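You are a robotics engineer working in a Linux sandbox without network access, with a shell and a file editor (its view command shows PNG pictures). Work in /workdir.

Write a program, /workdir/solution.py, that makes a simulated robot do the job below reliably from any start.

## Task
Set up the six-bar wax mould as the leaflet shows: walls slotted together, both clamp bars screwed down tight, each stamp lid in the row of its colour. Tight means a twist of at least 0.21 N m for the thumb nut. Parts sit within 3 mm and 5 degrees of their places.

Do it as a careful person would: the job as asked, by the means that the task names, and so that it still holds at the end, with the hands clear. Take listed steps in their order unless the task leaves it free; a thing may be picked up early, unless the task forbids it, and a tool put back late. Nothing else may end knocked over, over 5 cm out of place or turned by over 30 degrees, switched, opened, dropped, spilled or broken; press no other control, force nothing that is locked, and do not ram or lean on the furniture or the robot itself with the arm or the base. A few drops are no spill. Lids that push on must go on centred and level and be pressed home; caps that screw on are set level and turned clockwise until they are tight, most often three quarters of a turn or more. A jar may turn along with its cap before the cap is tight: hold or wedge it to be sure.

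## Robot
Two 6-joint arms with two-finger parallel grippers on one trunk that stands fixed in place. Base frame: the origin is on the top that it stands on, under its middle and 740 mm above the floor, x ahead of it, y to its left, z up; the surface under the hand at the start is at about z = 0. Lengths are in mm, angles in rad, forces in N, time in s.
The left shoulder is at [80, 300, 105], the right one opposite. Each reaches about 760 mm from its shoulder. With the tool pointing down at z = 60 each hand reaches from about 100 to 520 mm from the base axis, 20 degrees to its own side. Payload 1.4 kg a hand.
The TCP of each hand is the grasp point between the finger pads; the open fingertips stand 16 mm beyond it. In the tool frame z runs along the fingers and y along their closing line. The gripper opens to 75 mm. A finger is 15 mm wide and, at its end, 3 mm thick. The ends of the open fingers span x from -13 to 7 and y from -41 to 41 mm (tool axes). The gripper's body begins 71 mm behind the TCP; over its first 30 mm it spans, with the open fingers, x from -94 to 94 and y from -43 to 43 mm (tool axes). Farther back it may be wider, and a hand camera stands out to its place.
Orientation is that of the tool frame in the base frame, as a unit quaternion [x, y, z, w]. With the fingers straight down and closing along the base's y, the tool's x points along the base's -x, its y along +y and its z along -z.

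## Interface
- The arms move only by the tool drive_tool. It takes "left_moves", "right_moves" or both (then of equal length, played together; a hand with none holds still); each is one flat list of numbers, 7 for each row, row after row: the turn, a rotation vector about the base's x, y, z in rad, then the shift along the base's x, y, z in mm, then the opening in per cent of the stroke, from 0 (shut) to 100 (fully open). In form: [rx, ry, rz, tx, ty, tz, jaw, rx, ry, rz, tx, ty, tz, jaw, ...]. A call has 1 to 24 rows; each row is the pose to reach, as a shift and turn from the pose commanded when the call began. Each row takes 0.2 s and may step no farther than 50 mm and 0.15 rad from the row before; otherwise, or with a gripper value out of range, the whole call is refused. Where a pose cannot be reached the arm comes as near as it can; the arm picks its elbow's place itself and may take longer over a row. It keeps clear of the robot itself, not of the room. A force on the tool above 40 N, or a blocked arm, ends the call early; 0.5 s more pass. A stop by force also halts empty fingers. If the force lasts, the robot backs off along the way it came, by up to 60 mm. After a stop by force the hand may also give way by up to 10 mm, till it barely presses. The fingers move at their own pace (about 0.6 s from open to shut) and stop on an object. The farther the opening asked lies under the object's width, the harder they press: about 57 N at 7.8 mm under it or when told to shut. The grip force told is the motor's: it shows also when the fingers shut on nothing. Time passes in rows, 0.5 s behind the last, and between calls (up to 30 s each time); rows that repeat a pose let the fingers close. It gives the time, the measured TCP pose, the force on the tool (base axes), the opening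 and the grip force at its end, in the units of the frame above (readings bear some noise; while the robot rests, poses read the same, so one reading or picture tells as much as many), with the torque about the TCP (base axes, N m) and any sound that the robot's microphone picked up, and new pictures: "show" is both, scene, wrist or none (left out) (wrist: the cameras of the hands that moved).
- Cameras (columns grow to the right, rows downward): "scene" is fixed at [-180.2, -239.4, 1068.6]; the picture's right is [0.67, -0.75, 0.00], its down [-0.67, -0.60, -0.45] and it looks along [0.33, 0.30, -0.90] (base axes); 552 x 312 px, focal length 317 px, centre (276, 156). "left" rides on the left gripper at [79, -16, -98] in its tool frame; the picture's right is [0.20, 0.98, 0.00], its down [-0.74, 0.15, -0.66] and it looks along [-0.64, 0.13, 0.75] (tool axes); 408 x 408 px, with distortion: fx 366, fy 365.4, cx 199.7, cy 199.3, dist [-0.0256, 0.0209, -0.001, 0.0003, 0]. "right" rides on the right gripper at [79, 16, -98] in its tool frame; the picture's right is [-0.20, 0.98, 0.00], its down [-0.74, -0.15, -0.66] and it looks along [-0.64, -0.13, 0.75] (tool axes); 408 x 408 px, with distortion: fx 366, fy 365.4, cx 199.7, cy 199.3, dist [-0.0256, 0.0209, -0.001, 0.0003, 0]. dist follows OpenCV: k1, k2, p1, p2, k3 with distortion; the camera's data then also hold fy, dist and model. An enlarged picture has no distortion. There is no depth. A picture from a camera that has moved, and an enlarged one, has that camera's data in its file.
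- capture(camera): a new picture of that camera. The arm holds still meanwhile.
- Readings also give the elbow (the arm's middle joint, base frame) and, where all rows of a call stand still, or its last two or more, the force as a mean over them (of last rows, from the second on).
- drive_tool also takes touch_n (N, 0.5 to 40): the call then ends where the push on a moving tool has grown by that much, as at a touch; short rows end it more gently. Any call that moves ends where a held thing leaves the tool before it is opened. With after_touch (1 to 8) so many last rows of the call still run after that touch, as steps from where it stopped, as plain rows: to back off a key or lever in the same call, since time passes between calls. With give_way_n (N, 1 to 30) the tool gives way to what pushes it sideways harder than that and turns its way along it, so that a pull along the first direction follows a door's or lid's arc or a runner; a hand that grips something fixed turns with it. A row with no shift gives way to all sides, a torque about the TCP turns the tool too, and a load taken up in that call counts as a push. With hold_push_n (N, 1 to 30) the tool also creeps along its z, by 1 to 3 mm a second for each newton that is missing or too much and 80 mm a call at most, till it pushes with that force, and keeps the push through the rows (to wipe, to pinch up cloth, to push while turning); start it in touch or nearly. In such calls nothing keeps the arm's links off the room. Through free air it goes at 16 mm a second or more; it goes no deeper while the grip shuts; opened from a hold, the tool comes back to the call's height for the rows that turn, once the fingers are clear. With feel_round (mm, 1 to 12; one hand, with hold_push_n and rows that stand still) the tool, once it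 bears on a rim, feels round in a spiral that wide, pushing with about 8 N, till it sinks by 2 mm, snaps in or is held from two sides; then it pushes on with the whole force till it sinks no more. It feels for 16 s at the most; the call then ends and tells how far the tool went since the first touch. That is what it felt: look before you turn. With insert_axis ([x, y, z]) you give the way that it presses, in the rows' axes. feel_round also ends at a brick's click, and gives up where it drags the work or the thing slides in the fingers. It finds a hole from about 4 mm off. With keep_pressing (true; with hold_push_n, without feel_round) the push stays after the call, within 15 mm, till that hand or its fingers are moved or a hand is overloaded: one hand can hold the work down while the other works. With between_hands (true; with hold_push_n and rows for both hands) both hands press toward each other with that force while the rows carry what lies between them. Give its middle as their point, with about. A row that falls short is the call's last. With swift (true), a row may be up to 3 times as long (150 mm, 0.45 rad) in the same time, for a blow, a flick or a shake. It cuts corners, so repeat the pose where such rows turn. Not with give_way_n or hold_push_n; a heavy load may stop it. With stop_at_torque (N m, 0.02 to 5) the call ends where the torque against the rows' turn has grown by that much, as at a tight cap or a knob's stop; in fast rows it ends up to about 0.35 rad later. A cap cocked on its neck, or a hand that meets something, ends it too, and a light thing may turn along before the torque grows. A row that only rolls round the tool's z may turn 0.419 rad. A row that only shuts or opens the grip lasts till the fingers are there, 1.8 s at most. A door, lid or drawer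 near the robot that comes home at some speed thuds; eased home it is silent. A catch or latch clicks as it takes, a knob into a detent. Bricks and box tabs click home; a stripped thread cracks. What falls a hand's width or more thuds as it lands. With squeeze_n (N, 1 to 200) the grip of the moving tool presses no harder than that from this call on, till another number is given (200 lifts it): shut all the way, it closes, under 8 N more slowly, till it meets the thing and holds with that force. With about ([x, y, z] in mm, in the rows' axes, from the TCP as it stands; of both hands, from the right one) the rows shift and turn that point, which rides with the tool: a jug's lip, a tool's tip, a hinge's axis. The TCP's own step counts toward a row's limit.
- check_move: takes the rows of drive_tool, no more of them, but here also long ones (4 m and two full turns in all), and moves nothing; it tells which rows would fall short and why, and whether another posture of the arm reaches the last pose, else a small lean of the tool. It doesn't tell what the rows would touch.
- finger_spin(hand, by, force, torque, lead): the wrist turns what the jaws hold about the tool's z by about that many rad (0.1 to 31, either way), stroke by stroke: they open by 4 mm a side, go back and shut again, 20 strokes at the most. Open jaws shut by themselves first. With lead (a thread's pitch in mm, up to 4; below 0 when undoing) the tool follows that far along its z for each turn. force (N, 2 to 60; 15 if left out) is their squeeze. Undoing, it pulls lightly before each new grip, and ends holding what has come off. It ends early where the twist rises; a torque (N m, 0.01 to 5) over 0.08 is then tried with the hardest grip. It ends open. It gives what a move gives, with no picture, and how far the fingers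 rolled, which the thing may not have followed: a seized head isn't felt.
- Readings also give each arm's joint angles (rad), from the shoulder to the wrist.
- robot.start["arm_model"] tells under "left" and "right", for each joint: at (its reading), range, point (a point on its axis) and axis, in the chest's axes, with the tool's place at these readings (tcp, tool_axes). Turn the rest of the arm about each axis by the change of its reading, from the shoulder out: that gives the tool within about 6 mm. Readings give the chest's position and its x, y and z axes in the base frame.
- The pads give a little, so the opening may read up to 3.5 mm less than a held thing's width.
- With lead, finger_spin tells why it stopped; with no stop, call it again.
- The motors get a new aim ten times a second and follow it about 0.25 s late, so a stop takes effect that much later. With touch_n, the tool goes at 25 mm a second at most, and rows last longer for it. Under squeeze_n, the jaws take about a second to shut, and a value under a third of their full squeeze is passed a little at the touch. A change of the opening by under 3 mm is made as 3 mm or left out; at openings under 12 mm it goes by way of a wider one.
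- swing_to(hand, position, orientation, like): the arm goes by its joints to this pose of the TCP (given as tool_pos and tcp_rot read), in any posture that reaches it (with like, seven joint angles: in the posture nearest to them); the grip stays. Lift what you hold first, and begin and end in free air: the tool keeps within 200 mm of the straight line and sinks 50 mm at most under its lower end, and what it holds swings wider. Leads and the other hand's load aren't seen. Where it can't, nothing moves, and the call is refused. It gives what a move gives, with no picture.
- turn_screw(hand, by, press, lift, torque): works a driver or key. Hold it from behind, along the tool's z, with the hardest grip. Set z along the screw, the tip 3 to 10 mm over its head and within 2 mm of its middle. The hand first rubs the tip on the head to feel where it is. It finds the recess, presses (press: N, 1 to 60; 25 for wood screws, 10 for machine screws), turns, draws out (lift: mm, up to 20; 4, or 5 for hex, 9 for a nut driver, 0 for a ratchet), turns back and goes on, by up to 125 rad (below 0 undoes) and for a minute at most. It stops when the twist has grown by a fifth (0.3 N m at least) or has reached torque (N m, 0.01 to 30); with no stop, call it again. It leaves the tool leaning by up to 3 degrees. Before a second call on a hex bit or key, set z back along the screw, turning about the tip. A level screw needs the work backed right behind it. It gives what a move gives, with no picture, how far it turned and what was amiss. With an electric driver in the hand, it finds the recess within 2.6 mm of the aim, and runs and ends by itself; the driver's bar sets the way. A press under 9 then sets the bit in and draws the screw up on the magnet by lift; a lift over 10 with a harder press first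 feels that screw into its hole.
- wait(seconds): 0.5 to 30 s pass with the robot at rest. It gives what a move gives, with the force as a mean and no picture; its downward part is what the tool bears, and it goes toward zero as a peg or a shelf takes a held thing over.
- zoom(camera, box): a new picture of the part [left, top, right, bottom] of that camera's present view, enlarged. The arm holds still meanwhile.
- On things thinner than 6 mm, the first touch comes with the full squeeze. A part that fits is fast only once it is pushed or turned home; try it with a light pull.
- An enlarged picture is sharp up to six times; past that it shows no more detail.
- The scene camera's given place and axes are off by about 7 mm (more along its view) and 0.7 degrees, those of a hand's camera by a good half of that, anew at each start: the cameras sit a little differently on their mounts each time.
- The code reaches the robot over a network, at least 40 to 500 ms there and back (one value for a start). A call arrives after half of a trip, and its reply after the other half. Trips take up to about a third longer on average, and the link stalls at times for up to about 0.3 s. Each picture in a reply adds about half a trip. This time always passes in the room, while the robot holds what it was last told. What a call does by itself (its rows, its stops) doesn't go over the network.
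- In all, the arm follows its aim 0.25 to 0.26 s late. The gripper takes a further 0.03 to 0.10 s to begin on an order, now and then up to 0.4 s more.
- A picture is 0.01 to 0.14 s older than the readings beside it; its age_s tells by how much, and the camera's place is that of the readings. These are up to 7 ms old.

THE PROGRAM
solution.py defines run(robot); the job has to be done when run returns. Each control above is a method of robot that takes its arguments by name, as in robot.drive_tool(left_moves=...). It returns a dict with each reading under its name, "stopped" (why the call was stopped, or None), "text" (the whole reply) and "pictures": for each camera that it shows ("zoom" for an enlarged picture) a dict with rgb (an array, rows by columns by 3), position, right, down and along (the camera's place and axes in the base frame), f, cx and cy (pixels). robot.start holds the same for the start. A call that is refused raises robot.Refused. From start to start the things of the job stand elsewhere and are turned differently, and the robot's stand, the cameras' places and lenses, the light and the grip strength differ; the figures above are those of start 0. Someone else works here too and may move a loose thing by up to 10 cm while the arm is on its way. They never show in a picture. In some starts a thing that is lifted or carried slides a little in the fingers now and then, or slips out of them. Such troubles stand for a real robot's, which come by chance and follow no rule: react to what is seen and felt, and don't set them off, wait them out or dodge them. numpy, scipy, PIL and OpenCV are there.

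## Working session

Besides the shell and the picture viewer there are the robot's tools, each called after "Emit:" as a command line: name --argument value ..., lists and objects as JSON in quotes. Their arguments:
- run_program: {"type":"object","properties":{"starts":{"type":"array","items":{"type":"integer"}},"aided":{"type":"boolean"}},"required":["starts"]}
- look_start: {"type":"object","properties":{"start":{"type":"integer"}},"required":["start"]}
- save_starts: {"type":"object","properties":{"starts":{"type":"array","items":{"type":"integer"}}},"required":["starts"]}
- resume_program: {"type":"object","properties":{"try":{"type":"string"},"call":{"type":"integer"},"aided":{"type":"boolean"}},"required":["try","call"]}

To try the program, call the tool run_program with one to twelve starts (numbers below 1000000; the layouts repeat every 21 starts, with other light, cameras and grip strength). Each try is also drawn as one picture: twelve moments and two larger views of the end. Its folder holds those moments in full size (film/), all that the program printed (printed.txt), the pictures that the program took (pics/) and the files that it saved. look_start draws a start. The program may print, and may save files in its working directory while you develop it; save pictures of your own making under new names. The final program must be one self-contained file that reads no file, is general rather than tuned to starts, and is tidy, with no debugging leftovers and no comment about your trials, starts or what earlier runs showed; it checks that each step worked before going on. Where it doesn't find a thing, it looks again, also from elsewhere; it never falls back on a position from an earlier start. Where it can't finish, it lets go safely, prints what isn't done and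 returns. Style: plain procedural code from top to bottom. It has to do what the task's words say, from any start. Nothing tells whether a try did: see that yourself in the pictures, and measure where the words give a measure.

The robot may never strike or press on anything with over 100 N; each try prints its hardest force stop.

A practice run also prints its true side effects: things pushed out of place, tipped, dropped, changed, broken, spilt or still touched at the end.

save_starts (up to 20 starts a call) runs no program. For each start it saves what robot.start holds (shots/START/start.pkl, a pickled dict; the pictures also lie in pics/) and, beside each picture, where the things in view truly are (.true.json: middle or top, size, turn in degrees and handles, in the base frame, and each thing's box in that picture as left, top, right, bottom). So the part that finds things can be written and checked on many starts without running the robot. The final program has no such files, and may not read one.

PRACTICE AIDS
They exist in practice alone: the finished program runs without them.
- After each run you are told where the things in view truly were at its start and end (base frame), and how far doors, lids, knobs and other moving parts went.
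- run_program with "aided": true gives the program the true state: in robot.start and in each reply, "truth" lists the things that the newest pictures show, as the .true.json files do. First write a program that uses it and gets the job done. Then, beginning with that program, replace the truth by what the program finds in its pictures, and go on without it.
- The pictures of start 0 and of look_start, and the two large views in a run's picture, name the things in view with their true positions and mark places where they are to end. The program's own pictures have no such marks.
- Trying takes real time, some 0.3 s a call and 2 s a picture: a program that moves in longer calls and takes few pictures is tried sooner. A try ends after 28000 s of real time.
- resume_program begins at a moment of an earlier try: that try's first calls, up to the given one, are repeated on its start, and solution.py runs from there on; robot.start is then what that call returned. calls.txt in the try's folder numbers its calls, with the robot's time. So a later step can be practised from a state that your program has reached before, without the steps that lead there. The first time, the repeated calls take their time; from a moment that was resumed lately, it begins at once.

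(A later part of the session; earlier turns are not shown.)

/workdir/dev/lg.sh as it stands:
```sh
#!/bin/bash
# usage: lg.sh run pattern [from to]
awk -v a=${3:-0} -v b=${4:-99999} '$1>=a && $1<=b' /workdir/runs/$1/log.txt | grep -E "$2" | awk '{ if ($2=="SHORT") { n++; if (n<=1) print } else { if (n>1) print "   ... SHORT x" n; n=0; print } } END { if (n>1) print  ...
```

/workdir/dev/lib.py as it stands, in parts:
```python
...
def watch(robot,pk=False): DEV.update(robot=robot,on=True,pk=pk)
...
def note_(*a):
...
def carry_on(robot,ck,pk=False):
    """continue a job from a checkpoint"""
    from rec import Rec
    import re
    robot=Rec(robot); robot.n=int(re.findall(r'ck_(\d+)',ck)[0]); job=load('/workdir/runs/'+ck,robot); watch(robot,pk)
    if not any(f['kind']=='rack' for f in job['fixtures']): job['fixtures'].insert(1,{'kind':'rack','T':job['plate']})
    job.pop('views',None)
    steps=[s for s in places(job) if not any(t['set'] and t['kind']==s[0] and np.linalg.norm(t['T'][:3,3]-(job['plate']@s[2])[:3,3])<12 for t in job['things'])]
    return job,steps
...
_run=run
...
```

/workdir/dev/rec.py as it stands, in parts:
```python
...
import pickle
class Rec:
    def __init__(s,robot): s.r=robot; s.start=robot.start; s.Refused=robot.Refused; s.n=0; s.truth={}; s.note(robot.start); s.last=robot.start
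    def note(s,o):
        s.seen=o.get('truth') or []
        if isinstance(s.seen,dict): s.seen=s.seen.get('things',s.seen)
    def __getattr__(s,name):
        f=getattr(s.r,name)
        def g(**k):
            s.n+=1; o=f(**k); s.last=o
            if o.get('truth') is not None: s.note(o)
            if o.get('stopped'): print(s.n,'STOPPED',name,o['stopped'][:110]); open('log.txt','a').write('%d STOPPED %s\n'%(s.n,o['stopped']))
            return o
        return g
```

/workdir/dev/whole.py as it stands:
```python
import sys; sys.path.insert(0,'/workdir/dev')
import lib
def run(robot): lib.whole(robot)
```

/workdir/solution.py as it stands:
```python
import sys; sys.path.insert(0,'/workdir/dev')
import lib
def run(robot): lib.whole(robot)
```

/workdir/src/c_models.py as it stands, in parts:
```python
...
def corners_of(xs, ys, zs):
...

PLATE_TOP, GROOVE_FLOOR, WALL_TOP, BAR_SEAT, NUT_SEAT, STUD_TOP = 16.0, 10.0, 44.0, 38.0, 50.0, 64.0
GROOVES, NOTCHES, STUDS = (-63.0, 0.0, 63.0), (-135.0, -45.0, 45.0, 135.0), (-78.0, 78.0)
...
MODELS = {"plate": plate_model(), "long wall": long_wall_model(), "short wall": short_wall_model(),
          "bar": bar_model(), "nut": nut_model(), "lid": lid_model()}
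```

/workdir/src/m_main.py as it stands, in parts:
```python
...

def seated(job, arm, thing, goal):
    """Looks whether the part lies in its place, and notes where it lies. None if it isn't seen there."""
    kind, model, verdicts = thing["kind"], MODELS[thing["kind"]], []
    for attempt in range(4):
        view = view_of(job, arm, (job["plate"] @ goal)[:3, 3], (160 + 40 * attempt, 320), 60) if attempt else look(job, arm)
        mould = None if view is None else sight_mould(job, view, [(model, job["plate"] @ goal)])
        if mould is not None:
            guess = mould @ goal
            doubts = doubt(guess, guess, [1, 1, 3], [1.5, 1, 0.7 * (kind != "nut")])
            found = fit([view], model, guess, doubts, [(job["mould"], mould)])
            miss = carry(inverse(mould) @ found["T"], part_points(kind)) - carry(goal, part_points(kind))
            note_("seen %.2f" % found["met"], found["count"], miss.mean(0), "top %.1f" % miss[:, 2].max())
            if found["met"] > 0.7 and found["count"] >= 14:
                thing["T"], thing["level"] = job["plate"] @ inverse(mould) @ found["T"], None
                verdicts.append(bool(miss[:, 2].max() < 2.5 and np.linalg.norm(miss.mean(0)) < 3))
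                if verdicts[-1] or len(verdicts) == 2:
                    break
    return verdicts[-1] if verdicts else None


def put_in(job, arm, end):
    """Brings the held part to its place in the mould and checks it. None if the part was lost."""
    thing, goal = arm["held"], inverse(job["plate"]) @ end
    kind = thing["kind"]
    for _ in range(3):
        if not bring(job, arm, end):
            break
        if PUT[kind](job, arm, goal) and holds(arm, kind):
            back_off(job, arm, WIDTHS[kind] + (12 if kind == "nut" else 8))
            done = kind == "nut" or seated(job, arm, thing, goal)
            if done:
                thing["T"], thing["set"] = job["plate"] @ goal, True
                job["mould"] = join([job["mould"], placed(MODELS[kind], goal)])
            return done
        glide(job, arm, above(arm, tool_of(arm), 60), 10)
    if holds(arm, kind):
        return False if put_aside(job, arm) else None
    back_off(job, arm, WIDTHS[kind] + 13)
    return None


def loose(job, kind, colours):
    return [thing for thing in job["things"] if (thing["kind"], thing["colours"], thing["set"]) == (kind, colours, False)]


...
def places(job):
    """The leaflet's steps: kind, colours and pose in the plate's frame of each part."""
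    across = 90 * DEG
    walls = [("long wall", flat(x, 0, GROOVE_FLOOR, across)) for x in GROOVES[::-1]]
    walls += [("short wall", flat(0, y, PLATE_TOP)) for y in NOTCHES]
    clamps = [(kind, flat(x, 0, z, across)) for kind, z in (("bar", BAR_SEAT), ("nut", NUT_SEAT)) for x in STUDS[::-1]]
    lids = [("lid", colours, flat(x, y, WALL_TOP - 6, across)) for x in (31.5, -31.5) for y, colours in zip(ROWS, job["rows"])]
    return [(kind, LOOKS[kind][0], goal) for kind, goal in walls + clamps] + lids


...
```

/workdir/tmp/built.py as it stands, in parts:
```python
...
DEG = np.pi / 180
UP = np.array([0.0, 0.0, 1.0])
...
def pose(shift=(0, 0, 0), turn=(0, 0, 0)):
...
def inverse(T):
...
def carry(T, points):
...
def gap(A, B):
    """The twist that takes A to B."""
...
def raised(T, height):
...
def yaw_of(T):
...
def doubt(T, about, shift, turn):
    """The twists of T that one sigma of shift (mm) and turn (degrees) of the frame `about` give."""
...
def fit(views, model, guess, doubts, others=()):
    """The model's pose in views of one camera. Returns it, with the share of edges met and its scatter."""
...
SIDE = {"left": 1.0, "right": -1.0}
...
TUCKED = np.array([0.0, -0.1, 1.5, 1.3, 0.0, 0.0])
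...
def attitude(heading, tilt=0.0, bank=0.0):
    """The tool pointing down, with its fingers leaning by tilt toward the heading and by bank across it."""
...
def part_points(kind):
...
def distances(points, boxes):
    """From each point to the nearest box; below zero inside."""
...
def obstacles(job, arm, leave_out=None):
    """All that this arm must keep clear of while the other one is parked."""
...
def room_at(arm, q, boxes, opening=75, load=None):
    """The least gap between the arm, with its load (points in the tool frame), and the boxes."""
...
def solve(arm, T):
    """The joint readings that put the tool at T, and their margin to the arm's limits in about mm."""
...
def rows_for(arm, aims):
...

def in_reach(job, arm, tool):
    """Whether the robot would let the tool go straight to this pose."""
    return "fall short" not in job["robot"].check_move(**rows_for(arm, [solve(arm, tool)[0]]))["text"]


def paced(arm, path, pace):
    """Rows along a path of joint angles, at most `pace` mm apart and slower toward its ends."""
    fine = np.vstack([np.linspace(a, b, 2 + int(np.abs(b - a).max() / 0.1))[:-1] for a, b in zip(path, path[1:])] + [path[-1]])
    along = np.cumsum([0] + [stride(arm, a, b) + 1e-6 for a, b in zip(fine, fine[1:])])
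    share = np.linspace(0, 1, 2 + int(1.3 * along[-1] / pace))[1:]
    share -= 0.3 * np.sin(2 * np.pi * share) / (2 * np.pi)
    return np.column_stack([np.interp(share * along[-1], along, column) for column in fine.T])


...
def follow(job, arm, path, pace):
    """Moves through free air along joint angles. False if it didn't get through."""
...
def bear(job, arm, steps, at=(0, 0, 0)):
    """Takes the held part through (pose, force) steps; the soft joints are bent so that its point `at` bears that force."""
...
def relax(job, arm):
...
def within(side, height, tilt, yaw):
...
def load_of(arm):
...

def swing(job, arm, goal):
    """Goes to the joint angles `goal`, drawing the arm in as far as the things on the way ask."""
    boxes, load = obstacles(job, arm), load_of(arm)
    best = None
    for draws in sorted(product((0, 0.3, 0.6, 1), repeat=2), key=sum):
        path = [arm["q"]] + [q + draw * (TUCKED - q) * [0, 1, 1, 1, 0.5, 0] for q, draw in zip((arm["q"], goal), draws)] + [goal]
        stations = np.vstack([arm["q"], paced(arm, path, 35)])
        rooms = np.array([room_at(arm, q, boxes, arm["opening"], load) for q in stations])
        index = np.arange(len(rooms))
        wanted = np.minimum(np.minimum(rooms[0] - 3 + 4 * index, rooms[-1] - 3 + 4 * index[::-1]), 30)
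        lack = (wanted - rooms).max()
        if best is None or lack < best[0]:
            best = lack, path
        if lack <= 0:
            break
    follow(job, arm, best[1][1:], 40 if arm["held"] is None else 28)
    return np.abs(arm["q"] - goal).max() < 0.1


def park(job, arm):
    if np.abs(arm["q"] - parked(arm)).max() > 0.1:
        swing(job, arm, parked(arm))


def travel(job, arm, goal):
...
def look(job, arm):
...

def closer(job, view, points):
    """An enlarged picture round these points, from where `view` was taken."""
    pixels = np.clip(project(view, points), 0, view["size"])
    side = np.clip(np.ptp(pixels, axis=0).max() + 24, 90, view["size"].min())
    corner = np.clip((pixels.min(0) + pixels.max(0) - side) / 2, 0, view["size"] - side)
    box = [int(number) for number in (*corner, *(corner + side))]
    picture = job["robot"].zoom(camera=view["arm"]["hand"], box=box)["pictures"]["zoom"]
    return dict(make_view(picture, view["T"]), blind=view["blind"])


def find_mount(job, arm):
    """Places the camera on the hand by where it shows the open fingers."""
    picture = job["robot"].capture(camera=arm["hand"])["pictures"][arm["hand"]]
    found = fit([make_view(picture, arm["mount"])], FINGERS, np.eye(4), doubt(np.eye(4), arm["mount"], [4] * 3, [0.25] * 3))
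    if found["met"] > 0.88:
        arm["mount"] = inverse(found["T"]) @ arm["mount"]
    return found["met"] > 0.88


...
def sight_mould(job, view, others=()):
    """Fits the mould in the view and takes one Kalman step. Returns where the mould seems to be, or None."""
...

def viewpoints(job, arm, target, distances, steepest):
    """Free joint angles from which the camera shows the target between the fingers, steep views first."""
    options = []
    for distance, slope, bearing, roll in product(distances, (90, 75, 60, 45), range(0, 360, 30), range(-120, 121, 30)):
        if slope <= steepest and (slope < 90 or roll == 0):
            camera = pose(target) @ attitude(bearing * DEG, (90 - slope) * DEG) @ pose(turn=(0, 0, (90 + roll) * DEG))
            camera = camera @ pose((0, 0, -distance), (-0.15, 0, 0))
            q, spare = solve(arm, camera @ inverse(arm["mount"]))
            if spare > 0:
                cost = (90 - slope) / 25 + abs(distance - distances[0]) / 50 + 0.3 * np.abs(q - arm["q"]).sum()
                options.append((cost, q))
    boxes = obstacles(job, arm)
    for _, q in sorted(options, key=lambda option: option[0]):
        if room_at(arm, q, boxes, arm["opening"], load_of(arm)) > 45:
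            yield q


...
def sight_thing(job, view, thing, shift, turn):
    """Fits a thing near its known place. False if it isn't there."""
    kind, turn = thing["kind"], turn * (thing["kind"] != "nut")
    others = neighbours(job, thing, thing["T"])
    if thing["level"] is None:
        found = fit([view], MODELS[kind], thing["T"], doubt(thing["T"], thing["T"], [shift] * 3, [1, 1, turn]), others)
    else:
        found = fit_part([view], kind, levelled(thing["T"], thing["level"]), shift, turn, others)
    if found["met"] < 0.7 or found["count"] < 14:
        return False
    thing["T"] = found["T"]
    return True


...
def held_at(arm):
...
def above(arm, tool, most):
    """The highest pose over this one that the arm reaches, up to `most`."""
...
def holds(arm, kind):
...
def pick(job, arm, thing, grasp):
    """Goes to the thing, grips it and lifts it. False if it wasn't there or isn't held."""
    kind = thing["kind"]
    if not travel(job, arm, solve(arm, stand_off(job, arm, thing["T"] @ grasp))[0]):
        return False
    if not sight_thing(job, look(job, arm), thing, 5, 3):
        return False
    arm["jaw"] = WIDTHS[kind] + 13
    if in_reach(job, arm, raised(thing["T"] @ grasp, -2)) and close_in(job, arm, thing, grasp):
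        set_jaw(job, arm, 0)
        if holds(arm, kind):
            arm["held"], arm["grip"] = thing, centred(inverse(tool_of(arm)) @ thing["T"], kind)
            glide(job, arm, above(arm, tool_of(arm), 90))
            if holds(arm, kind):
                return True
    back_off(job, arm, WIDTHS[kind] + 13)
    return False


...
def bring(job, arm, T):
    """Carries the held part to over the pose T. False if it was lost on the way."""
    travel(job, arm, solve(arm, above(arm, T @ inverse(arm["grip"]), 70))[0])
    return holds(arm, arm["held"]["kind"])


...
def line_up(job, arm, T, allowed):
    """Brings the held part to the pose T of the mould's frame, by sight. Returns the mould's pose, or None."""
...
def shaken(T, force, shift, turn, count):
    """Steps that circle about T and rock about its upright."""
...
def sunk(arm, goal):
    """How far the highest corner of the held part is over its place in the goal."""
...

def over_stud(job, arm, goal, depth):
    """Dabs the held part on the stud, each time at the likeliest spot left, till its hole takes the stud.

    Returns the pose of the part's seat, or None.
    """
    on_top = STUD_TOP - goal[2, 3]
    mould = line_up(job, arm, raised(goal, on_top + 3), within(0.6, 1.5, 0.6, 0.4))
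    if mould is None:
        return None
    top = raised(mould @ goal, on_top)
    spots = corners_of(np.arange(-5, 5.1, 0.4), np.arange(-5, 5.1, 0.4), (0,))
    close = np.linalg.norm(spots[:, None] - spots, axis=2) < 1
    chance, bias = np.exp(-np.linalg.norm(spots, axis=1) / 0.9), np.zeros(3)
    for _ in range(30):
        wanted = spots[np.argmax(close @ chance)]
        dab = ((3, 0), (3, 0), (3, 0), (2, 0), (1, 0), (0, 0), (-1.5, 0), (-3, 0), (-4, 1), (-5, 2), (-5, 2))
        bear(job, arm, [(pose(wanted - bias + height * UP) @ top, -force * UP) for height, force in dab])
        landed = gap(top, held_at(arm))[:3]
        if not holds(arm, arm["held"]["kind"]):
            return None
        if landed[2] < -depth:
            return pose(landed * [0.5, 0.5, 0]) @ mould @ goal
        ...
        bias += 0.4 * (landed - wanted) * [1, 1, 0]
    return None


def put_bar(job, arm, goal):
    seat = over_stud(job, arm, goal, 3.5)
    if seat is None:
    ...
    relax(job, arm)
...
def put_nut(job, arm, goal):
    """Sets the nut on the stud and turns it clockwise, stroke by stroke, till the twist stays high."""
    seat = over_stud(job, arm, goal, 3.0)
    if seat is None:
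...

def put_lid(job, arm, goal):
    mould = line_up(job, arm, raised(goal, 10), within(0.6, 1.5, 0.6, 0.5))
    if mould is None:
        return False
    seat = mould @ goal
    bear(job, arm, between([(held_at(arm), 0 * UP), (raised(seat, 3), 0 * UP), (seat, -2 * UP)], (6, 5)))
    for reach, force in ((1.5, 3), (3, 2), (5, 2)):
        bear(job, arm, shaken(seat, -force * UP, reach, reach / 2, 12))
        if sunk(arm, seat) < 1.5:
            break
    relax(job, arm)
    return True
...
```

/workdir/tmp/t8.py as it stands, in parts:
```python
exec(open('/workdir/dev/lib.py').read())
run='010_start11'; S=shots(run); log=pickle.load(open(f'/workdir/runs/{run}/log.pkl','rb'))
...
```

```bash
cd /workdir; python3 - <<'E'
p='src/f_move.py'; s=open(p).read()
old=s[s.index('def in_reach('):s.index('def paced')]
new='''def in_reach(job, arm, path):
    """Whether the robot would let the arm go along these joint angles."""
    rows = [path[index] for index in np.linspace(len(path) - 1, 0, min(len(path), 24)).astype(int)[::-1]]
    return "fall short" not in job["robot"].check_move(**rows_for(arm, rows))["text"]


'''
s=s.replace(old,new)
old=s[s.index('def swing('):s.index('def park(')]
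new='''def detours(start, goal):
    """Ways by the joints: the straight one, those that draw the arm in, then those by other postures."""
    for draws in sorted(product((0, 0.3, 0.6, 1), repeat=2), key=sum):
        yield [q + draw * (TUCKED - q) * [0, 1, 1, 1, 0.5, 0] for q, draw in zip((start, goal), draws)] + [goal]
    random = np.random.default_rng(0)
    for _ in range(60):
        posture = random.uniform((0, -0.5, 1.2, 0.4, -0.6, -1.9), (0, 0.4, 2.2, 1.4, 0.6, 1.9))
        posture[2] -= posture[1]
        yield [q + random.uniform(0.3, 1) * (posture - q) * [0, 1, 1, 1, 1, 1] for q in (start, goal)] + [goal]


def free_paths(job, arm, goal):
    """The ways to the joint angles `goal` that touch nothing: those with ample room, then the best of the others."""
    boxes, load, narrow = obstacles(job, arm), load_of(arm), []
    for path in detours(arm["q"], goal):
        rooms = np.array([room_at(arm, q, boxes, arm["opening"], load) for q in (arm["q"], *paced(arm, [arm["q"]] + path, 35))])
        index = np.arange(len(rooms))
        wanted = np.minimum(np.minimum(rooms[0] - 3 + 4 * index, rooms[-1] - 3 + 4 * index[::-1]), 30)
        if (rooms >= wanted).all():
            yield path
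        elif (rooms >= min(rooms[0] - 3, rooms[-1] - 3, 6)).all():
            narrow.append(((wanted - rooms).max(), path))
    yield from (path for _, path in sorted(narrow, key=lambda option: option[0]))


def swing(job, arm, goal):
    """Goes to the joint angles `goal` by a free way. False if there is none."""
    for path in islice(free_paths(job, arm, goal), 8):
        if in_reach(job, arm, paced(arm, [arm["q"]] + path, 35)):
            follow(job, arm, path, 40 if arm["held"] is None else 28)
            return np.abs(arm["q"] - goal).max() < 0.1
    note_("NOPATH", arm["hand"], arm["q"], goal)
    return False


'''
s=s.replace(old,new); open(p,'w').write(s)

p='src/g_sight.py'; s=open(p).read()
old=s[s.index('def viewpoints('):]
new='''def viewpoints(job, arm, target, distances, across):
    """Free joint angles from which the camera shows the target: steep views, or slanting ones along the heading `across`."""
    slopes, bearings, options = (90, 75, 60, 45), np.arange(0, 360, 30) * DEG, []
    if across is not None:
        slopes, bearings = (42, 50, 58), across + np.array([0, -15, 15, -30, 30, 150, 165, 180, 195, 210]) * DEG
    for distance, slope, bearing, roll in product(distances, slopes, bearings, range(-120, 121, 30)):
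        if slope < 90 or roll == 0:
            camera = pose(target) @ attitude(bearing, (90 - slope) * DEG) @ pose(turn=(0, 0, (90 + roll) * DEG))
            camera = camera @ pose((0, 0, -distance), (-0.15, 0, 0))
            q, spare = solve(arm, camera @ inverse(arm["mount"]))
            if spare > 0 and q[0] * SIDE[arm["hand"]] > -1.6:
                cost = abs(slope - slopes[0]) / 25 + abs(distance - distances[0]) / 50 + 0.3 * np.abs(q - arm["q"]).sum()
                options.append((cost, q))
    boxes = obstacles(job, arm)
    for _, q in sorted(options, key=lambda option: option[0]):
        if room_at(arm, q, boxes, arm["opening"], load_of(arm)) > 35:
            yield q


def view_of(job, arm, target, distances=(380, 330, 280, 470), across=None):
    """Goes to where the camera shows the target, and looks. None if there is no such place."""
    for q in islice(viewpoints(job, arm, target, distances, across), 3):
        if travel(job, arm, q):
            return look(job, arm)
    return None
'''
s=s.replace(old,new)
old=s[s.index('def closer('):s.index('def find_mount')]
s=s.replace(old,''); open(p,'w').write(s)

p='src/k_pick.py'; s=open(p).read()
s=s.replace('if found["met"] < 0.7 or found["count"] < 14:','if found["met"] < 0.55 or found["count"] < 14:')
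s=s.replace('in_reach(job, arm, raised(thing["T"] @ grasp, -2))','in_reach(job, arm, [solve(arm, raised(thing["T"] @ grasp, -2))[0]])')
s=s.replace('''    """Carries the held part to over the pose T. False if it was lost on the way."""
    travel(job, arm, solve(arm, above(arm, T @ inverse(arm["grip"]), 70))[0])
    return holds(arm, arm["held"]["kind"])''','''    """Carries the held part to over the pose T. False if there is no way, or if the part was lost on it."""
    there = travel(job, arm, solve(arm, above(arm, T @ inverse(arm["grip"]), 70))[0])
    return there and holds(arm, arm["held"]["kind"])''')
open(p,'w').write(s)

p='src/l_place.py'; s=open(p).read()
old=s[s.index('def over_stud('):s.index('def put_bar')]
new='''def dab(job, arm, top, spot):
    """Lowers the held part at this spot beside the pose `top` till it bears on something. Returns where it got to."""
    steps = ((3, 0), (3, 0), (3, 0), (2, 0), (1, 0), (0, 0), (-1.5, 0), (-3, 0), (-4, 1), (-5, 2), (-5, 2))
    bear(job, arm, [(pose(spot + height * UP) @ top, -force * UP) for height, force in steps])
    return gap(top, held_at(arm))[:3]


def feel_in(job, arm, goal, rim, play):
    """Feels the height of the rim, then dabs the held part at the likeliest spots till it sinks below that.

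    `rim` is how far over its seat the part stands when it misses by more than `play`. Returns the seat, or None.
    """
    mould = line_up(job, arm, raised(goal, rim + 3), within(0.6, 1.5, 0.6, 0.4))
    if mould is None:
        return None
    top = raised(mould @ goal, rim)
    top = raised(top, dab(job, arm, top, 4.5 * top[:3, 0])[2])
    note_("rim", top[2, 3] - (mould @ goal)[2, 3] - rim)
    spots = corners_of(np.arange(-5, 5.1, 0.4), np.arange(-5, 5.1, 0.4), (0,))
    close = np.linalg.norm(spots[:, None] - spots, axis=2) < 1.25 * play
    chance, bias = np.exp(-np.linalg.norm(spots, axis=1) / 0.9), np.zeros(3)
    for _ in range(35):
        wanted = spots[np.argmax(close @ chance)]
        landed = dab(job, arm, top, wanted - bias)
        note_("dab", wanted[:2], landed)
        if not holds(arm, arm["held"]["kind"]):
            return None
        if landed[2] < -3.3:
            return pose(landed * [0.5, 0.5, 0]) @ raised(top, -rim)
        chance = chance * (1 - 0.85 * np.exp(-0.5 * ((spots - landed)[:, :2] ** 2).sum(1) / play ** 2))
        bias += 0.4 * (landed - wanted) * [1, 1, 0]
    return None


'''
s=s.replace(old,new)
s=s.replace("seat = over_stud(job, arm, goal, 3.5)","seat = feel_in(job, arm, goal, STUD_TOP - BAR_SEAT, 0.8)").replace("seat = over_stud(job, arm, goal, 3.0)","seat = feel_in(job, arm, goal, STUD_TOP - NUT_SEAT, 0.8)")
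old=s[s.index('def put_lid('):s.index('PUT = ')]
new='''def put_lid(job, arm, goal):
    seat = feel_in(job, arm, goal, WALL_TOP - LID_SEAT, 0.8)
    if seat is None:
        return False
    bear(job, arm, shaken(seat, -3 * UP, 1, 0.5, 6))
    relax(job, arm)
    note_("pressed", gap(seat, held_at(arm))[:3], sunk(arm, seat))
    return sunk(arm, seat) < 3


'''
s=s.replace(old,new); open(p,'w').write(s)
p='src/c_models.py'; s=open(p).read()
s=s.replace("PLATE_TOP, GROOVE_FLOOR, WALL_TOP, BAR_SEAT, NUT_SEAT, STUD_TOP = 16.0, 10.0, 44.0, 38.0, 50.0, 64.0","PLATE_TOP, GROOVE_FLOOR, WALL_TOP, STUD_TOP = 16.0, 10.0, 44.0, 64.0\nBAR_SEAT, NUT_SEAT, LID_SEAT = 38.0, 50.0, 38.0"); open(p,'w').write(s)

p='src/m_main.py'; s=open(p).read()
s=s.replace("WALL_TOP - 6","LID_SEAT")
old=s[s.index('def seated('):s.index('def put_in')]
new='''def seated(job, arm, thing, goal):
    """Looks from the side whether the part lies in its place. False if two views show it elsewhere."""
    kind, model, misses = thing["kind"], MODELS[thing["kind"]], 0
    for distance in (240, 190, 300):
        place = job["plate"] @ goal
        view = view_of(job, arm, carry(place, (0, 0, 10)), (distance, 270, 340), yaw_of(place) + 90 * DEG)
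        mould = None if view is None else sight_mould(job, view, [(model, place)])
        if mould is not None:
            guess = mould @ goal
            found = fit([view], model, guess, doubt(guess, guess, [1, 0.7, 3], [1.5, 1, 0.4]), [(job["mould"], mould)])
            miss = carry(inverse(mould) @ found["T"], part_points(kind)) - carry(goal, part_points(kind))
            note_("seen %.2f" % found["met"], found["count"], miss.mean(0), "top %.1f" % miss[:, 2].max())
            if found["met"] > 0.6 and miss[:, 2].max() < 3 and np.linalg.norm(miss.mean(0)[:2]) < 3:
                return True
            if found["met"] > 0.6:
                thing["T"], misses = job["plate"] @ inverse(mould) @ found["T"], misses + 1
            if misses == 2:
                return False
    return True


'''
s=s.replace(old,new)
s=s.replace('''            done = kind == "nut" or''','''            thing["level"] = None
            done = kind == "nut" or''')
s=s.replace('''    return [thing for thing in job["things"] if (thing["kind"], thing["colours"], thing["set"]) == (kind, colours, False)]''','''    """The parts that may fill a place; one that lies askew in it is the only choice."""
    things = [thing for thing in job["things"] if (thing["kind"], thing["colours"], thing["set"]) == (kind, colours, False)]
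    return [thing for thing in things if thing["level"] is None] or things''')
open(p,'w').write(s)
E
python3 dev/build.py tmp/built.py; dev/lg.sh 037_start2 "dab|MOVE (bar|nut)" | awk '{print $1,$2,$3,$4,$5,$6,$7,$8,$9}' | head -40; dev/lg.sh 037_start17 "MOVE|OUTCOME|survey" 0 500 | tail -8
```

```text
unused: ['lean_of'] twice: []
1732 lines; longest 139
406 MOVE bar [251. 152.] -> [78. 0.] cost
431 dab [-0.2 -0.2] [ -1.83 0.23 -11.26] 
439 MOVE bar [161. 311.] -> [-78. 0.] cost
467 dab [-0.2 -0.2] [ -1.03 -1.42 -10.26] 
475 MOVE nut [107. 70.] -> [78. 0.] cost
503 dab [-0.2 -0.2] [ 0.61 -1.49 1.85] 
504 dab [-0.2 0.2] [-1.27 -0.71 -6.08]  
614 MOVE nut [362. -64.] -> [-78. 0.] cost
645 dab [-0.2 -0.2] [ 0.33 -1.27 -5.58] 
370   MOVE short wall [273. 359.] -> [ 0. 45.]  cost 0.6 left spot 20 tilt 5 t 144
401   OUTCOME True [([300.0, 46.0, 30.0], 0.0, 0)]
401   MOVE short wall [273. 395.] -> [  0. 135.]  cost 0.5 left spot 20 tilt 5 t 169
429   OUTCOME True [([300.0, 136.0, 30.0], 0.0, 0)]
429   MOVE bar [154.  18.] -> [78.  0.]  cost 1.4 left spot -10 tilt 10 t 193
466   OUTCOME False [([379.0, 1.0, 44.0], -90.0, 0)]
466   MOVE bar [378.   3.] -> [78.  0.]  cost 2.5 right spot -10 tilt 10 t 219
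486   OUTCOME None [([379.0, 1.0, 44.0], -90.0, 0)]
```

```bash
cd /workdir; python3 - <<'E'
p='src/l_place.py'; s=open(p).read()
s=s.replace("top = raised(top, dab(job, arm, top, 4.5 * top[:3, 0])[2])","top = raised(top, max(dab(job, arm, top, 4.5 * top[:3, 0])[2], -2.5))"); open(p,'w').write(s)
p='dev/rec.py'; s=open(p).read()
s=s.replace("s.n+=1; o=f(**k)","s.n+=1\n            if s.n>s.limit: raise Enough()\n            o=f(**k)").replace("class Rec:","class Enough(Exception): pass\nclass Rec:\n    limit=1750"); open(p,'w').write(s)
p='dev/lib.py'; s=open(p).read()
s=s.replace("    from rec import Rec\n    robot=Rec(robot); watch(robot); _run(robot)","    from rec import Rec,Enough\n    robot=Rec(robot); watch(robot)\n    try: _run(robot)\n    except Enough: print('CALL LIMIT')"); open(p,'w').write(s)
E
cat dev/rec.py | tail -12; cp dev/whole.py solution.py
```

```text
        s.seen=o.get('truth') or []
        if isinstance(s.seen,dict): s.seen=s.seen.get('things',s.seen)
    def __getattr__(s,name):
        f=getattr(s.r,name)
        def g(**k):
            s.n+=1
            if s.n>s.limit: raise Enough()
            o=f(**k); s.last=o
            if o.get('truth') is not None: s.note(o)
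            if o.get('stopped'): print(s.n,'STOPPED',name,o['stopped'][:110]); open('log.txt','a').write('%d STOPPED %s\n'%(s.n,o['stopped']))
            return o
        return g
```

Emit:
run_program --starts '[2,9,13,17,1,3,5,10]' --aided true

```text
start 2: the program ran to its end; ended at 1431 s after 1109 calls; force stops 0; side effects: none; picture: runs/038_start2/film.png
truly, at the start (base frame, mm): long mould wall middle [376.0, 412.0, 21.0], turned 0.0 degrees; long mould wall middle [376.0, 448.0, 21.0], turned 0.0 degrees; long mould wall middle [376.0, 484.0, 21.0], turned 0.0 degrees; short mould wall middle [376.0, 520.0, 18.0], turned 0.0 degrees; short mould wall middle [334.0, 374.0, 14.0], turned -178.0 degrees; short mould wall middle [468.0, 714.0, 14.0], turned 32.0 degrees; short mould wall middle [376.0, 628.0, 18.0], turned 0.0 degrees; clamp bar middle [162.0, 313.0, 6.0], turned 98.0 degrees; clamp bar middle [251.0, 155.0, 6.0], turned 101.0 degrees; stamp lid middle [621.0, -146.0, 16.0], turned 83.0 degrees; stamp lid middle [281.0, -281.0, 16.0], turned -79.0 degrees; stamp lid middle [141.0, -92.0, 16.0], turned 75.0 degrees; stamp lid middle [296.0, -135.0, 16.0], turned 2.0 degrees; stamp lid middle [468.0, -89.0, 16.0], turned -26.0 degrees; stamp lid middle [405.0, -217.0, 16.0], turned -66.0 degrees; thumb nut middle [365.0, -62.0, 9.0], turned 174.0 degrees
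truly, at the end (base frame, mm): long mould wall middle [401.0, 200.0, 27.0], turned -90.0 degrees; long mould wall middle [338.0, 200.0, 27.0], turned -90.0 degrees; short mould wall middle [401.0, 65.0, 30.0], turned 0.0 degrees; short mould wall middle [401.0, 245.0, 30.0], turned 0.0 degrees; short mould wall middle [401.0, 155.0, 30.0], turned 0.0 degrees; clamp bar middle [323.0, 200.0, 44.0], turned 90.0 degrees; clamp bar middle [479.0, 200.0, 44.0], turned -89.0 degrees; stamp lid middle [621.0, -146.0, 16.0], turned 83.0 degrees; stamp lid middle [141.0, -92.0, 16.0], turned 75.0 degrees; stamp lid middle [296.0, -135.0, 16.0], turned 2.0 degrees; stamp lid middle [468.0, -89.0, 16.0], turned -26.0 degrees; stamp lid middle [405.0, -217.0, 16.0], turned -66.0 degrees; thumb nut middle [363.0, -58.0, 9.0], turned -177.0 degrees; leaflet middle [663.0, 215.0, 133.0], turned -93.0 degrees
223 long wall outcome None []
575 bar outcome None []
800 nut outcome None []
812 nut outcome None []
852 nut outcome None []
890 nut outcome None []
927 nut outcome None []
964 nut outcome None []
1001 nut outcome None []
1038 nut outcome None []
1076 nut outcome None []
1094 STOPPED drive_tool stopped in row 5 (left hand): the held thing left the tool; the commanded pose is now the measured one
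1097 nut outcome None []
Not done: nut, lid, lid, lid, lid, lid, lid

start 9: the program ran to its end; ended at 2062 s after 1389 calls; force stops 0; side effects: none; picture: runs/038_start9/film.png
truly, at the start (base frame, mm): long mould wall middle [376.0, 212.0, 21.0], turned 0.0 degrees; long mould wall middle [376.0, 248.0, 21.0], turned 0.0 degrees; long mould wall middle [376.0, 284.0, 21.0], turned 0.0 degrees; short mould wall middle [376.0, 320.0, 18.0], turned 0.0 degrees; short mould wall middle [147.0, 155.0, 14.0], turned 73.0 degrees; short mould wall middle [376.0, 392.0, 18.0], turned 0.0 degrees; short mould wall middle [376.0, 428.0, 18.0], turned 0.0 degrees; clamp bar middle [215.0, 22.0, 6.0], turned -90.0 degrees; clamp bar middle [262.0, 8.0, 6.0], turned -91.0 degrees; stamp lid middle [283.0, -416.0, 16.0], turned -177.0 degrees; stamp lid middle [162.0, -383.0, 16.0], turned -173.0 degrees; stamp lid middle [520.0, -389.0, 16.0], turned -75.0 degrees; stamp lid middle [257.0, -214.0, 16.0], turned -41.0 degrees; stamp lid middle [379.0, -235.0, 16.0], turned -88.0 degrees; stamp lid middle [529.0, -273.0, 16.0], turned 91.0 degrees; thumb nut middle [58.0, -173.0, 9.0], turned -145.0 degrees
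truly, at the end (base frame, mm): long mould wall middle [464.0, 0.0, 27.0], turned -90.0 degrees; long mould wall middle [338.0, 0.0, 27.0], turned -90.0 degrees; long mould wall middle [401.0, 0.0, 27.0], turned -90.0 degrees; short mould wall middle [401.0, -45.0, 30.0], turned 0.0 degrees; short mould wall middle [400.0, -135.0, 30.0], turned 0.0 degrees; short mould wall middle [401.0, 46.0, 30.0], turned 0.0 degrees; short mould wall middle [401.0, 136.0, 30.0], turned 0.0 degrees; clamp bar middle [323.0, 1.0, 44.0], turned -90.0 degrees; clamp bar middle [479.0, 1.0, 44.0], turned -90.0 degrees; stamp lid middle [283.0, -416.0, 16.0], turned -177.0 degrees; stamp lid middle [162.0, -383.0, 16.0], turned -173.0 degrees; stamp lid middle [257.0, -214.0, 16.0], turned -41.0 degrees; stamp lid middle [379.0, -235.0, 16.0], turned -88.0 degrees; thumb nut middle [58.0, -173.0, 9.0], turned -145.0 degrees; thumb nut middle [479.0, 0.0, 59.0], turned -2.0 degrees
806 nut outcome None []
821 nut outcome None []
835 nut outcome None []
851 nut outcome None []
Not done: nut, lid, lid, lid, lid, lid, lid

start 13: the program ran to its end; ended at 2288 s after 1750 calls; force stops 0; side effects: none; picture: runs/038_start13/film.png
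truly, at the start (base frame, mm): long mould wall middle [326.0, 362.0, 21.0], turned 0.0 degrees; long mould wall middle [326.0, 398.0, 21.0], turned 0.0 degrees; long mould wall middle [326.0, 434.0, 21.0], turned 0.0 degrees; short mould wall middle [326.0, 470.0, 18.0], turned 0.0 degrees; short mould wall middle [326.0, 506.0, 18.0], turned 0.0 degrees; short mould wall middle [326.0, 542.0, 18.0], turned 0.0 degrees; short mould wall middle [170.0, 633.0, 14.0], turned -143.0 degrees; clamp bar middle [148.0, 162.0, 6.0], turned -86.0 degrees; clamp bar middle [205.0, 172.0, 6.0], turned -90.0 degrees; stamp lid middle [458.0, -129.0, 16.0], turned 146.0 degrees; stamp lid middle [37.0, -125.0, 16.0], turned 135.0 degrees; stamp lid middle [333.0, -358.0, 16.0], turned -166.0 degrees; stamp lid middle [336.0, -100.0, 16.0], turned 179.0 degrees; stamp lid middle [199.0, -122.0, 16.0], turned -151.0 degrees; stamp lid middle [467.0, -300.0, 16.0], turned 15.0 degrees; thumb nut middle [130.0, -25.0, 9.0], turned -113.0 degrees
truly, at the end (base frame, mm): long mould wall middle [414.0, 150.0, 27.0], turned -90.0 degrees; long mould wall middle [351.0, 150.0, 27.0], turned -90.0 degrees; short mould wall middle [351.0, 15.0, 30.0], turned 0.0 degrees; short mould wall middle [351.0, 285.0, 30.0], turned 0.0 degrees; clamp bar middle [273.0, 151.0, 44.0], turned 90.0 degrees; clamp bar middle [429.0, 151.0, 44.0], turned 90.0 degrees; stamp lid middle [458.0, -129.0, 16.0], turned 146.0 degrees; stamp lid middle [37.0, -125.0, 16.0], turned 135.0 degrees; stamp lid middle [333.0, -358.0, 16.0], turned -166.0 degrees; stamp lid middle [336.0, -100.0, 16.0], turned 179.0 degrees; stamp lid middle [467.0, -300.0, 16.0], turned 15.0 degrees; thumb nut middle [32.0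, 155.0, 9.0], turned 104.0 degrees
608 long wall outcome None []
1265 bar outcome None []
1374 nut outcome None []
1523 nut outcome None []
1568 nut outcome None []
1629 nut outcome None []
1685 nut outcome None []
1700 nut outcome None []
1714 nut outcome None []
1728 nut outcome None []
1735 nut outcome None []
1748 nut outcome None []
CALL LIMIT

start 17: the program ran to its end; ended at 1643 s after 1148 calls; force stops 0; side effects: none; picture: runs/038_start17/film.png
truly, at the start (base frame, mm): long mould wall middle [276.0, 212.0, 21.0], turned 0.0 degrees; long mould wall middle [276.0, 248.0, 21.0], turned 0.0 degrees; long mould wall middle [276.0, 284.0, 21.0], turned 0.0 degrees; short mould wall middle [276.0, 320.0, 18.0], turned 0.0 degrees; short mould wall middle [276.0, 356.0, 18.0], turned 0.0 degrees; short mould wall middle [276.0, 392.0, 18.0], turned 0.0 degrees; short mould wall middle [212.0, 485.0, 14.0], turned 21.0 degrees; clamp bar middle [87.0, -3.0, 6.0], turned -83.0 degrees; clamp bar middle [156.0, 19.0, 6.0], turned -87.0 degrees; stamp lid middle [398.0, -229.0, 16.0], turned -91.0 degrees; stamp lid middle [200.0, -515.0, 16.0], turned -153.0 degrees; stamp lid middle [366.0, -356.0, 16.0], turned -167.0 degrees; stamp lid middle [219.0, -411.0, 16.0], turned -161.0 degrees; stamp lid middle [320.0, -229.0, 16.0], turned -86.0 degrees; stamp lid middle [540.0, -401.0, 16.0], turned 68.0 degrees; thumb nut middle [-2.0, -168.0, 9.0], turned 110.0 degrees
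truly, at the end (base frame, mm): long mould wall middle [301.0, 0.0, 27.0], turned -90.0 degrees; long mould wall middle [238.0, 0.0, 27.0], turned -90.0 degrees; long mould wall middle [364.0, 0.0, 27.0], turned -90.0 degrees; short mould wall middle [276.0, 320.0, 18.0], turned 0.0 degrees; short mould wall middle [276.0, 356.0, 18.0], turned 0.0 degrees; short mould wall middle [276.0, 392.0, 18.0], turned 0.0 degrees; short mould wall middle [282.0, 516.0, 14.0], turned 150.0 degrees; clamp bar middle [87.0, -3.0, 6.0], turned -83.0 degrees; clamp bar middle [156.0, 19.0, 6.0], turned -87.0 degrees; stamp lid middle [398.0, -229.0, 16.0], turned -91.0 degrees; stamp lid middle [200.0, -515.0, 16.0], turned -153.0 degrees; stamp lid middle [366.0, -356.0, 16.0], turned -167.0 degrees; stamp lid middle [219.0, -411.0, 16.0], turned -161.0 degrees; stamp lid middle [320.0, -229.0, 16.0], turned -86.0 degrees; stamp lid middle [540.0, -401.0, 16.0], turned 68.0 degrees; thumb nut middle [-2.0, -168.0, 9.0], turned 110.0 degrees
848 short wall outcome False []
880 short wall outcome False []
916 short wall outcome False []
949 short wall outcome False []
981 short wall outcome False []
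1015 short wall outcome False []
1048 short wall outcome False []
1080 short wall outcome False []
1113 short wall outcome False []
1146 short wall outcome False []
Not done: short wall, short wall, short wall, short wall, bar, bar, nut, nut, lid, lid, lid, lid, lid, lid

start 1: the program ran to its end; ended at 1899 s after 1155 calls; force stops 0; side effects: none; picture: runs/038_start1/film.png
truly, at the start (base frame, mm): long mould wall middle [376.0, 212.0, 21.0], turned 0.0 degrees; long mould wall middle [376.0, 248.0, 21.0], turned 0.0 degrees; long mould wall middle [376.0, 284.0, 21.0], turned 0.0 degrees; short mould wall middle [376.0, 320.0, 18.0], turned 0.0 degrees; short mould wall middle [376.0, 356.0, 18.0], turned 0.0 degrees; short mould wall middle [304.0, 490.0, 14.0], turned -155.0 degrees; short mould wall middle [376.0, 428.0, 18.0], turned 0.0 degrees; clamp bar middle [113.0, 40.0, 6.0], turned 97.0 degrees; clamp bar middle [225.0, 31.0, 6.0], turned -88.0 degrees; stamp lid middle [485.0, -266.0, 16.0], turned -89.0 degrees; stamp lid middle [441.0, -428.0, 16.0], turned 63.0 degrees; stamp lid middle [221.0, -476.0, 16.0], turned 85.0 degrees; stamp lid middle [175.0, -173.0, 16.0], turned -11.0 degrees; stamp lid middle [405.0, -294.0, 16.0], turned -95.0 degrees; stamp lid middle [582.0, -349.0, 16.0], turned 72.0 degrees; thumb nut middle [230.0, -260.0, 9.0], turned -27.0 degrees
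truly, at the end (base frame, mm): long mould wall middle [338.0, 0.0, 27.0], turned -90.0 degrees; long mould wall middle [464.0, 0.0, 27.0], turned -90.0 degrees; long mould wall middle [401.0, 0.0, 27.0], turned -90.0 degrees; short mould wall middle [401.0, 45.0, 30.0], turned 0.0 degrees; short mould wall middle [402.0, 136.0, 30.0], turned 0.0 degrees; short mould wall middle [401.0, -45.0, 30.0], turned 180.0 degrees; short mould wall middle [401.0, -135.0, 30.0], turned 0.0 degrees; clamp bar middle [323.0, 0.0, 44.0], turned 90.0 degrees; clamp bar middle [479.0, 1.0, 44.0], turned -90.0 degrees; stamp lid middle [369.0, 90.0, 54.0], turned -90.0 degrees; stamp lid middle [432.0, 90.0, 54.0], turned 90.0 degrees; stamp lid middle [432.0, -89.0, 54.0], turned -90.0 degrees; stamp lid middle [369.0, -90.0, 54.0], turned 90.0 degrees; thumb nut middle [479.0, 0.0, 59.0], turned 75.0 degrees; thumb nut middle [323.0, 0.0, 59.0], turned -83.0 degrees
226 long wall outcome None []
778 nut outcome None []
794 nut outcome None []
The mould is set up.

start 3: the program ran to its end; ended at 1968 s after 1104 calls; force stops 0; side effects: none; picture: runs/038_start3/film.png
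truly, at the start (base frame, mm): long mould wall middle [376.0, 412.0, 21.0], turned 0.0 degrees; long mould wall middle [376.0, 448.0, 21.0], turned 0.0 degrees; long mould wall middle [376.0, 484.0, 21.0], turned 0.0 degrees; short mould wall middle [437.0, 698.0, 14.0], turned 168.0 degrees; short mould wall middle [376.0, 556.0, 18.0], turned 0.0 degrees; short mould wall middle [376.0, 592.0, 18.0], turned 0.0 degrees; short mould wall middle [376.0, 628.0, 18.0], turned 0.0 degrees; clamp bar middle [206.0, 195.0, 6.0], turned -91.0 degrees; clamp bar middle [261.0, 136.0, 6.0], turned -87.0 degrees; stamp lid middle [501.0, -60.0, 16.0], turned -110.0 degrees; stamp lid middle [197.0, -259.0, 16.0], turned -112.0 degrees; stamp lid middle [374.0, -191.0, 16.0], turned -105.0 degrees; stamp lid middle [193.0, -129.0, 16.0], turned -148.0 degrees; stamp lid middle [362.0, -41.0, 16.0], turned -111.0 degrees; stamp lid middle [540.0, -205.0, 16.0], turned 159.0 degrees; thumb nut middle [199.0, -28.0, 9.0], turned -54.0 degrees
truly, at the end (base frame, mm): long mould wall middle [464.0, 200.0, 27.0], turned -90.0 degrees; long mould wall middle [401.0, 200.0, 27.0], turned -90.0 degrees; long mould wall middle [338.0, 200.0, 27.0], turned -90.0 degrees; short mould wall middle [401.0, 335.0, 30.0], turned -180.0 degrees; short mould wall middle [401.0, 65.0, 30.0], turned 0.0 degrees; short mould wall middle [401.0, 155.0, 30.0], turned 0.0 degrees; short mould wall middle [401.0, 245.0, 30.0], turned 0.0 degrees; clamp bar middle [479.0, 200.0, 44.0], turned -90.0 degrees; clamp bar middle [323.0, 201.0, 44.0], turned 90.0 degrees; stamp lid middle [432.0, 290.0, 54.0], turned -90.0 degrees; stamp lid middle [369.0, 290.0, 54.0], turned -90.0 degrees; stamp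 lid middle [369.0, 200.0, 54.0], turned -90.0 degrees; stamp lid middle [432.0, 201.0, 54.0], turned -90.0 degrees; stamp lid middle [432.0, 110.0, 54.0], turned -90.0 degrees; stamp lid middle [370.0, 110.0, 54.0], turned -90.0 degrees; thumb nut middle [479.0, 200.0, 59.0], turned -8.0 degrees
The mould is set up.

start 5: the program ran to its end; ended at 1844 s after 1191 calls; force stops 0; side effects: none; picture: runs/038_start5/film.png
truly, at the start (base frame, mm): long mould wall middle [376.0, 212.0, 21.0], turned 0.0 degrees; long mould wall middle [376.0, 248.0, 21.0], turned 0.0 degrees; long mould wall middle [376.0, 284.0, 21.0], turned 0.0 degrees; short mould wall middle [376.0, 320.0, 18.0], turned 0.0 degrees; short mould wall middle [376.0, 356.0, 18.0], turned 0.0 degrees; short mould wall middle [376.0, 392.0, 18.0], turned 0.0 degrees; short mould wall middle [309.0, 551.0, 14.0], turned -154.0 degrees; clamp bar middle [134.0, 58.0, 6.0], turned 98.0 degrees; clamp bar middle [262.0, -17.0, 6.0], turned -91.0 degrees; stamp lid middle [598.0, -287.0, 16.0], turned 47.0 degrees; stamp lid middle [324.0, -483.0, 16.0], turned 160.0 degrees; stamp lid middle [422.0, -386.0, 16.0], turned -2.0 degrees; stamp lid middle [323.0, -230.0, 16.0], turned 146.0 degrees; stamp lid middle [461.0, -257.0, 16.0], turned -120.0 degrees; stamp lid middle [482.0, -492.0, 16.0], turned -176.0 degrees; thumb nut middle [234.0, -316.0, 9.0], turned -130.0 degrees
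truly, at the end (base frame, mm): long mould wall middle [464.0, 0.0, 27.0], turned -90.0 degrees; long mould wall middle [338.0, 0.0, 27.0], turned -90.0 degrees; long mould wall middle [401.0, 0.0, 27.0], turned -90.0 degrees; short mould wall middle [400.0, -45.0, 30.0], turned 0.0 degrees; short mould wall middle [401.0, 46.0, 30.0], turned 0.0 degrees; short mould wall middle [401.0, 136.0, 30.0], turned 0.0 degrees; short mould wall middle [400.0, -135.0, 30.0], turned -180.0 degrees; clamp bar middle [323.0, 1.0, 44.0], turned 90.0 degrees; clamp bar middle [479.0, 1.0, 44.0], turned -90.0 degrees; stamp lid middle [369.0, 90.0, 54.0], turned 90.0 degrees; stamp lid middle [432.0, 90.0, 54.0], turned -90.0 degrees; stamp lid middle [433.0, 0.0, 54.0], turned -90.0 degrees; stamp lid middle [370.0, 0.0, 54.0], turned -90.0 degrees; stamp lid middle [433.0, -89.0, 54.0], turned -90.0 degrees; stamp lid middle [369.0, -89.0, 54.0], turned -90.0 degrees; thumb nut middle [479.0, 0.0, 59.0], turned -91.0 degrees
963 lid outcome False []
1071 lid outcome False []
The mould is set up.

start 10: the program ran to its end; ended at 1873 s after 1231 calls; force stops 0; side effects: none; picture: runs/038_start10/film.png
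truly, at the start (base frame, mm): long mould wall middle [376.0, 412.0, 21.0], turned 0.0 degrees; long mould wall middle [376.0, 448.0, 21.0], turned 0.0 degrees; long mould wall middle [376.0, 484.0, 21.0], turned 0.0 degrees; short mould wall middle [376.0, 520.0, 18.0], turned 0.0 degrees; short mould wall middle [376.0, 556.0, 18.0], turned 0.0 degrees; short mould wall middle [266.0, 676.0, 14.0], turned -170.0 degrees; short mould wall middle [376.0, 628.0, 18.0], turned 0.0 degrees; clamp bar middle [184.0, 205.0, 6.0], turned -102.0 degrees; clamp bar middle [258.0, 216.0, 6.0], turned -91.0 degrees; stamp lid middle [396.0, -46.0, 16.0], turned -94.0 degrees; stamp lid middle [313.0, -191.0, 16.0], turned -103.0 degrees; stamp lid middle [673.0, -166.0, 16.0], turned -63.0 degrees; stamp lid middle [280.0, -50.0, 16.0], turned -58.0 degrees; stamp lid middle [524.0, -147.0, 16.0], turned 76.0 degrees; stamp lid middle [412.0, -304.0, 16.0], turned -150.0 degrees; thumb nut middle [189.0, -38.0, 9.0], turned -159.0 degrees
truly, at the end (base frame, mm): long mould wall middle [338.0, 200.0, 27.0], turned -90.0 degrees; long mould wall middle [464.0, 200.0, 27.0], turned 90.0 degrees; long mould wall middle [401.0, 200.0, 27.0], turned -90.0 degrees; short mould wall middle [400.0, 155.0, 30.0], turned 0.0 degrees; short mould wall middle [400.0, 245.0, 30.0], turned 180.0 degrees; short mould wall middle [400.0, 335.0, 30.0], turned 0.0 degrees; clamp bar middle [323.0, 200.0, 44.0], turned -90.0 degrees; clamp bar middle [478.0, 201.0, 44.0], turned -90.0 degrees; stamp lid middle [432.0, 290.0, 54.0], turned 90.0 degrees; stamp lid middle [369.0, 291.0, 54.0], turned -90.0 degrees; stamp lid middle [369.0, 200.0, 54.0], turned 90.0 degrees; stamp lid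 middle [433.0, 200.0, 54.0], turned -90.0 degrees; stamp lid middle [369.0, 110.0, 54.0], turned 90.0 degrees; stamp lid middle [432.0, 110.0, 54.0], turned -90.0 degrees; thumb nut middle [479.0, 200.0, 59.0], turned -108.0 degrees; thumb nut middle [323.0, 200.0, 59.0], turned 134.0 degrees
229 long wall outcome None []
315 long wall outcome None []
1044 STOPPED drive_tool stopped in row 13 (right hand): the held thing left the tool; the commanded pose is now the measured one
1047 lid outcome None [([142.0, -2.0, 16.0], 55.0, 0)]
The mould is set up.
```

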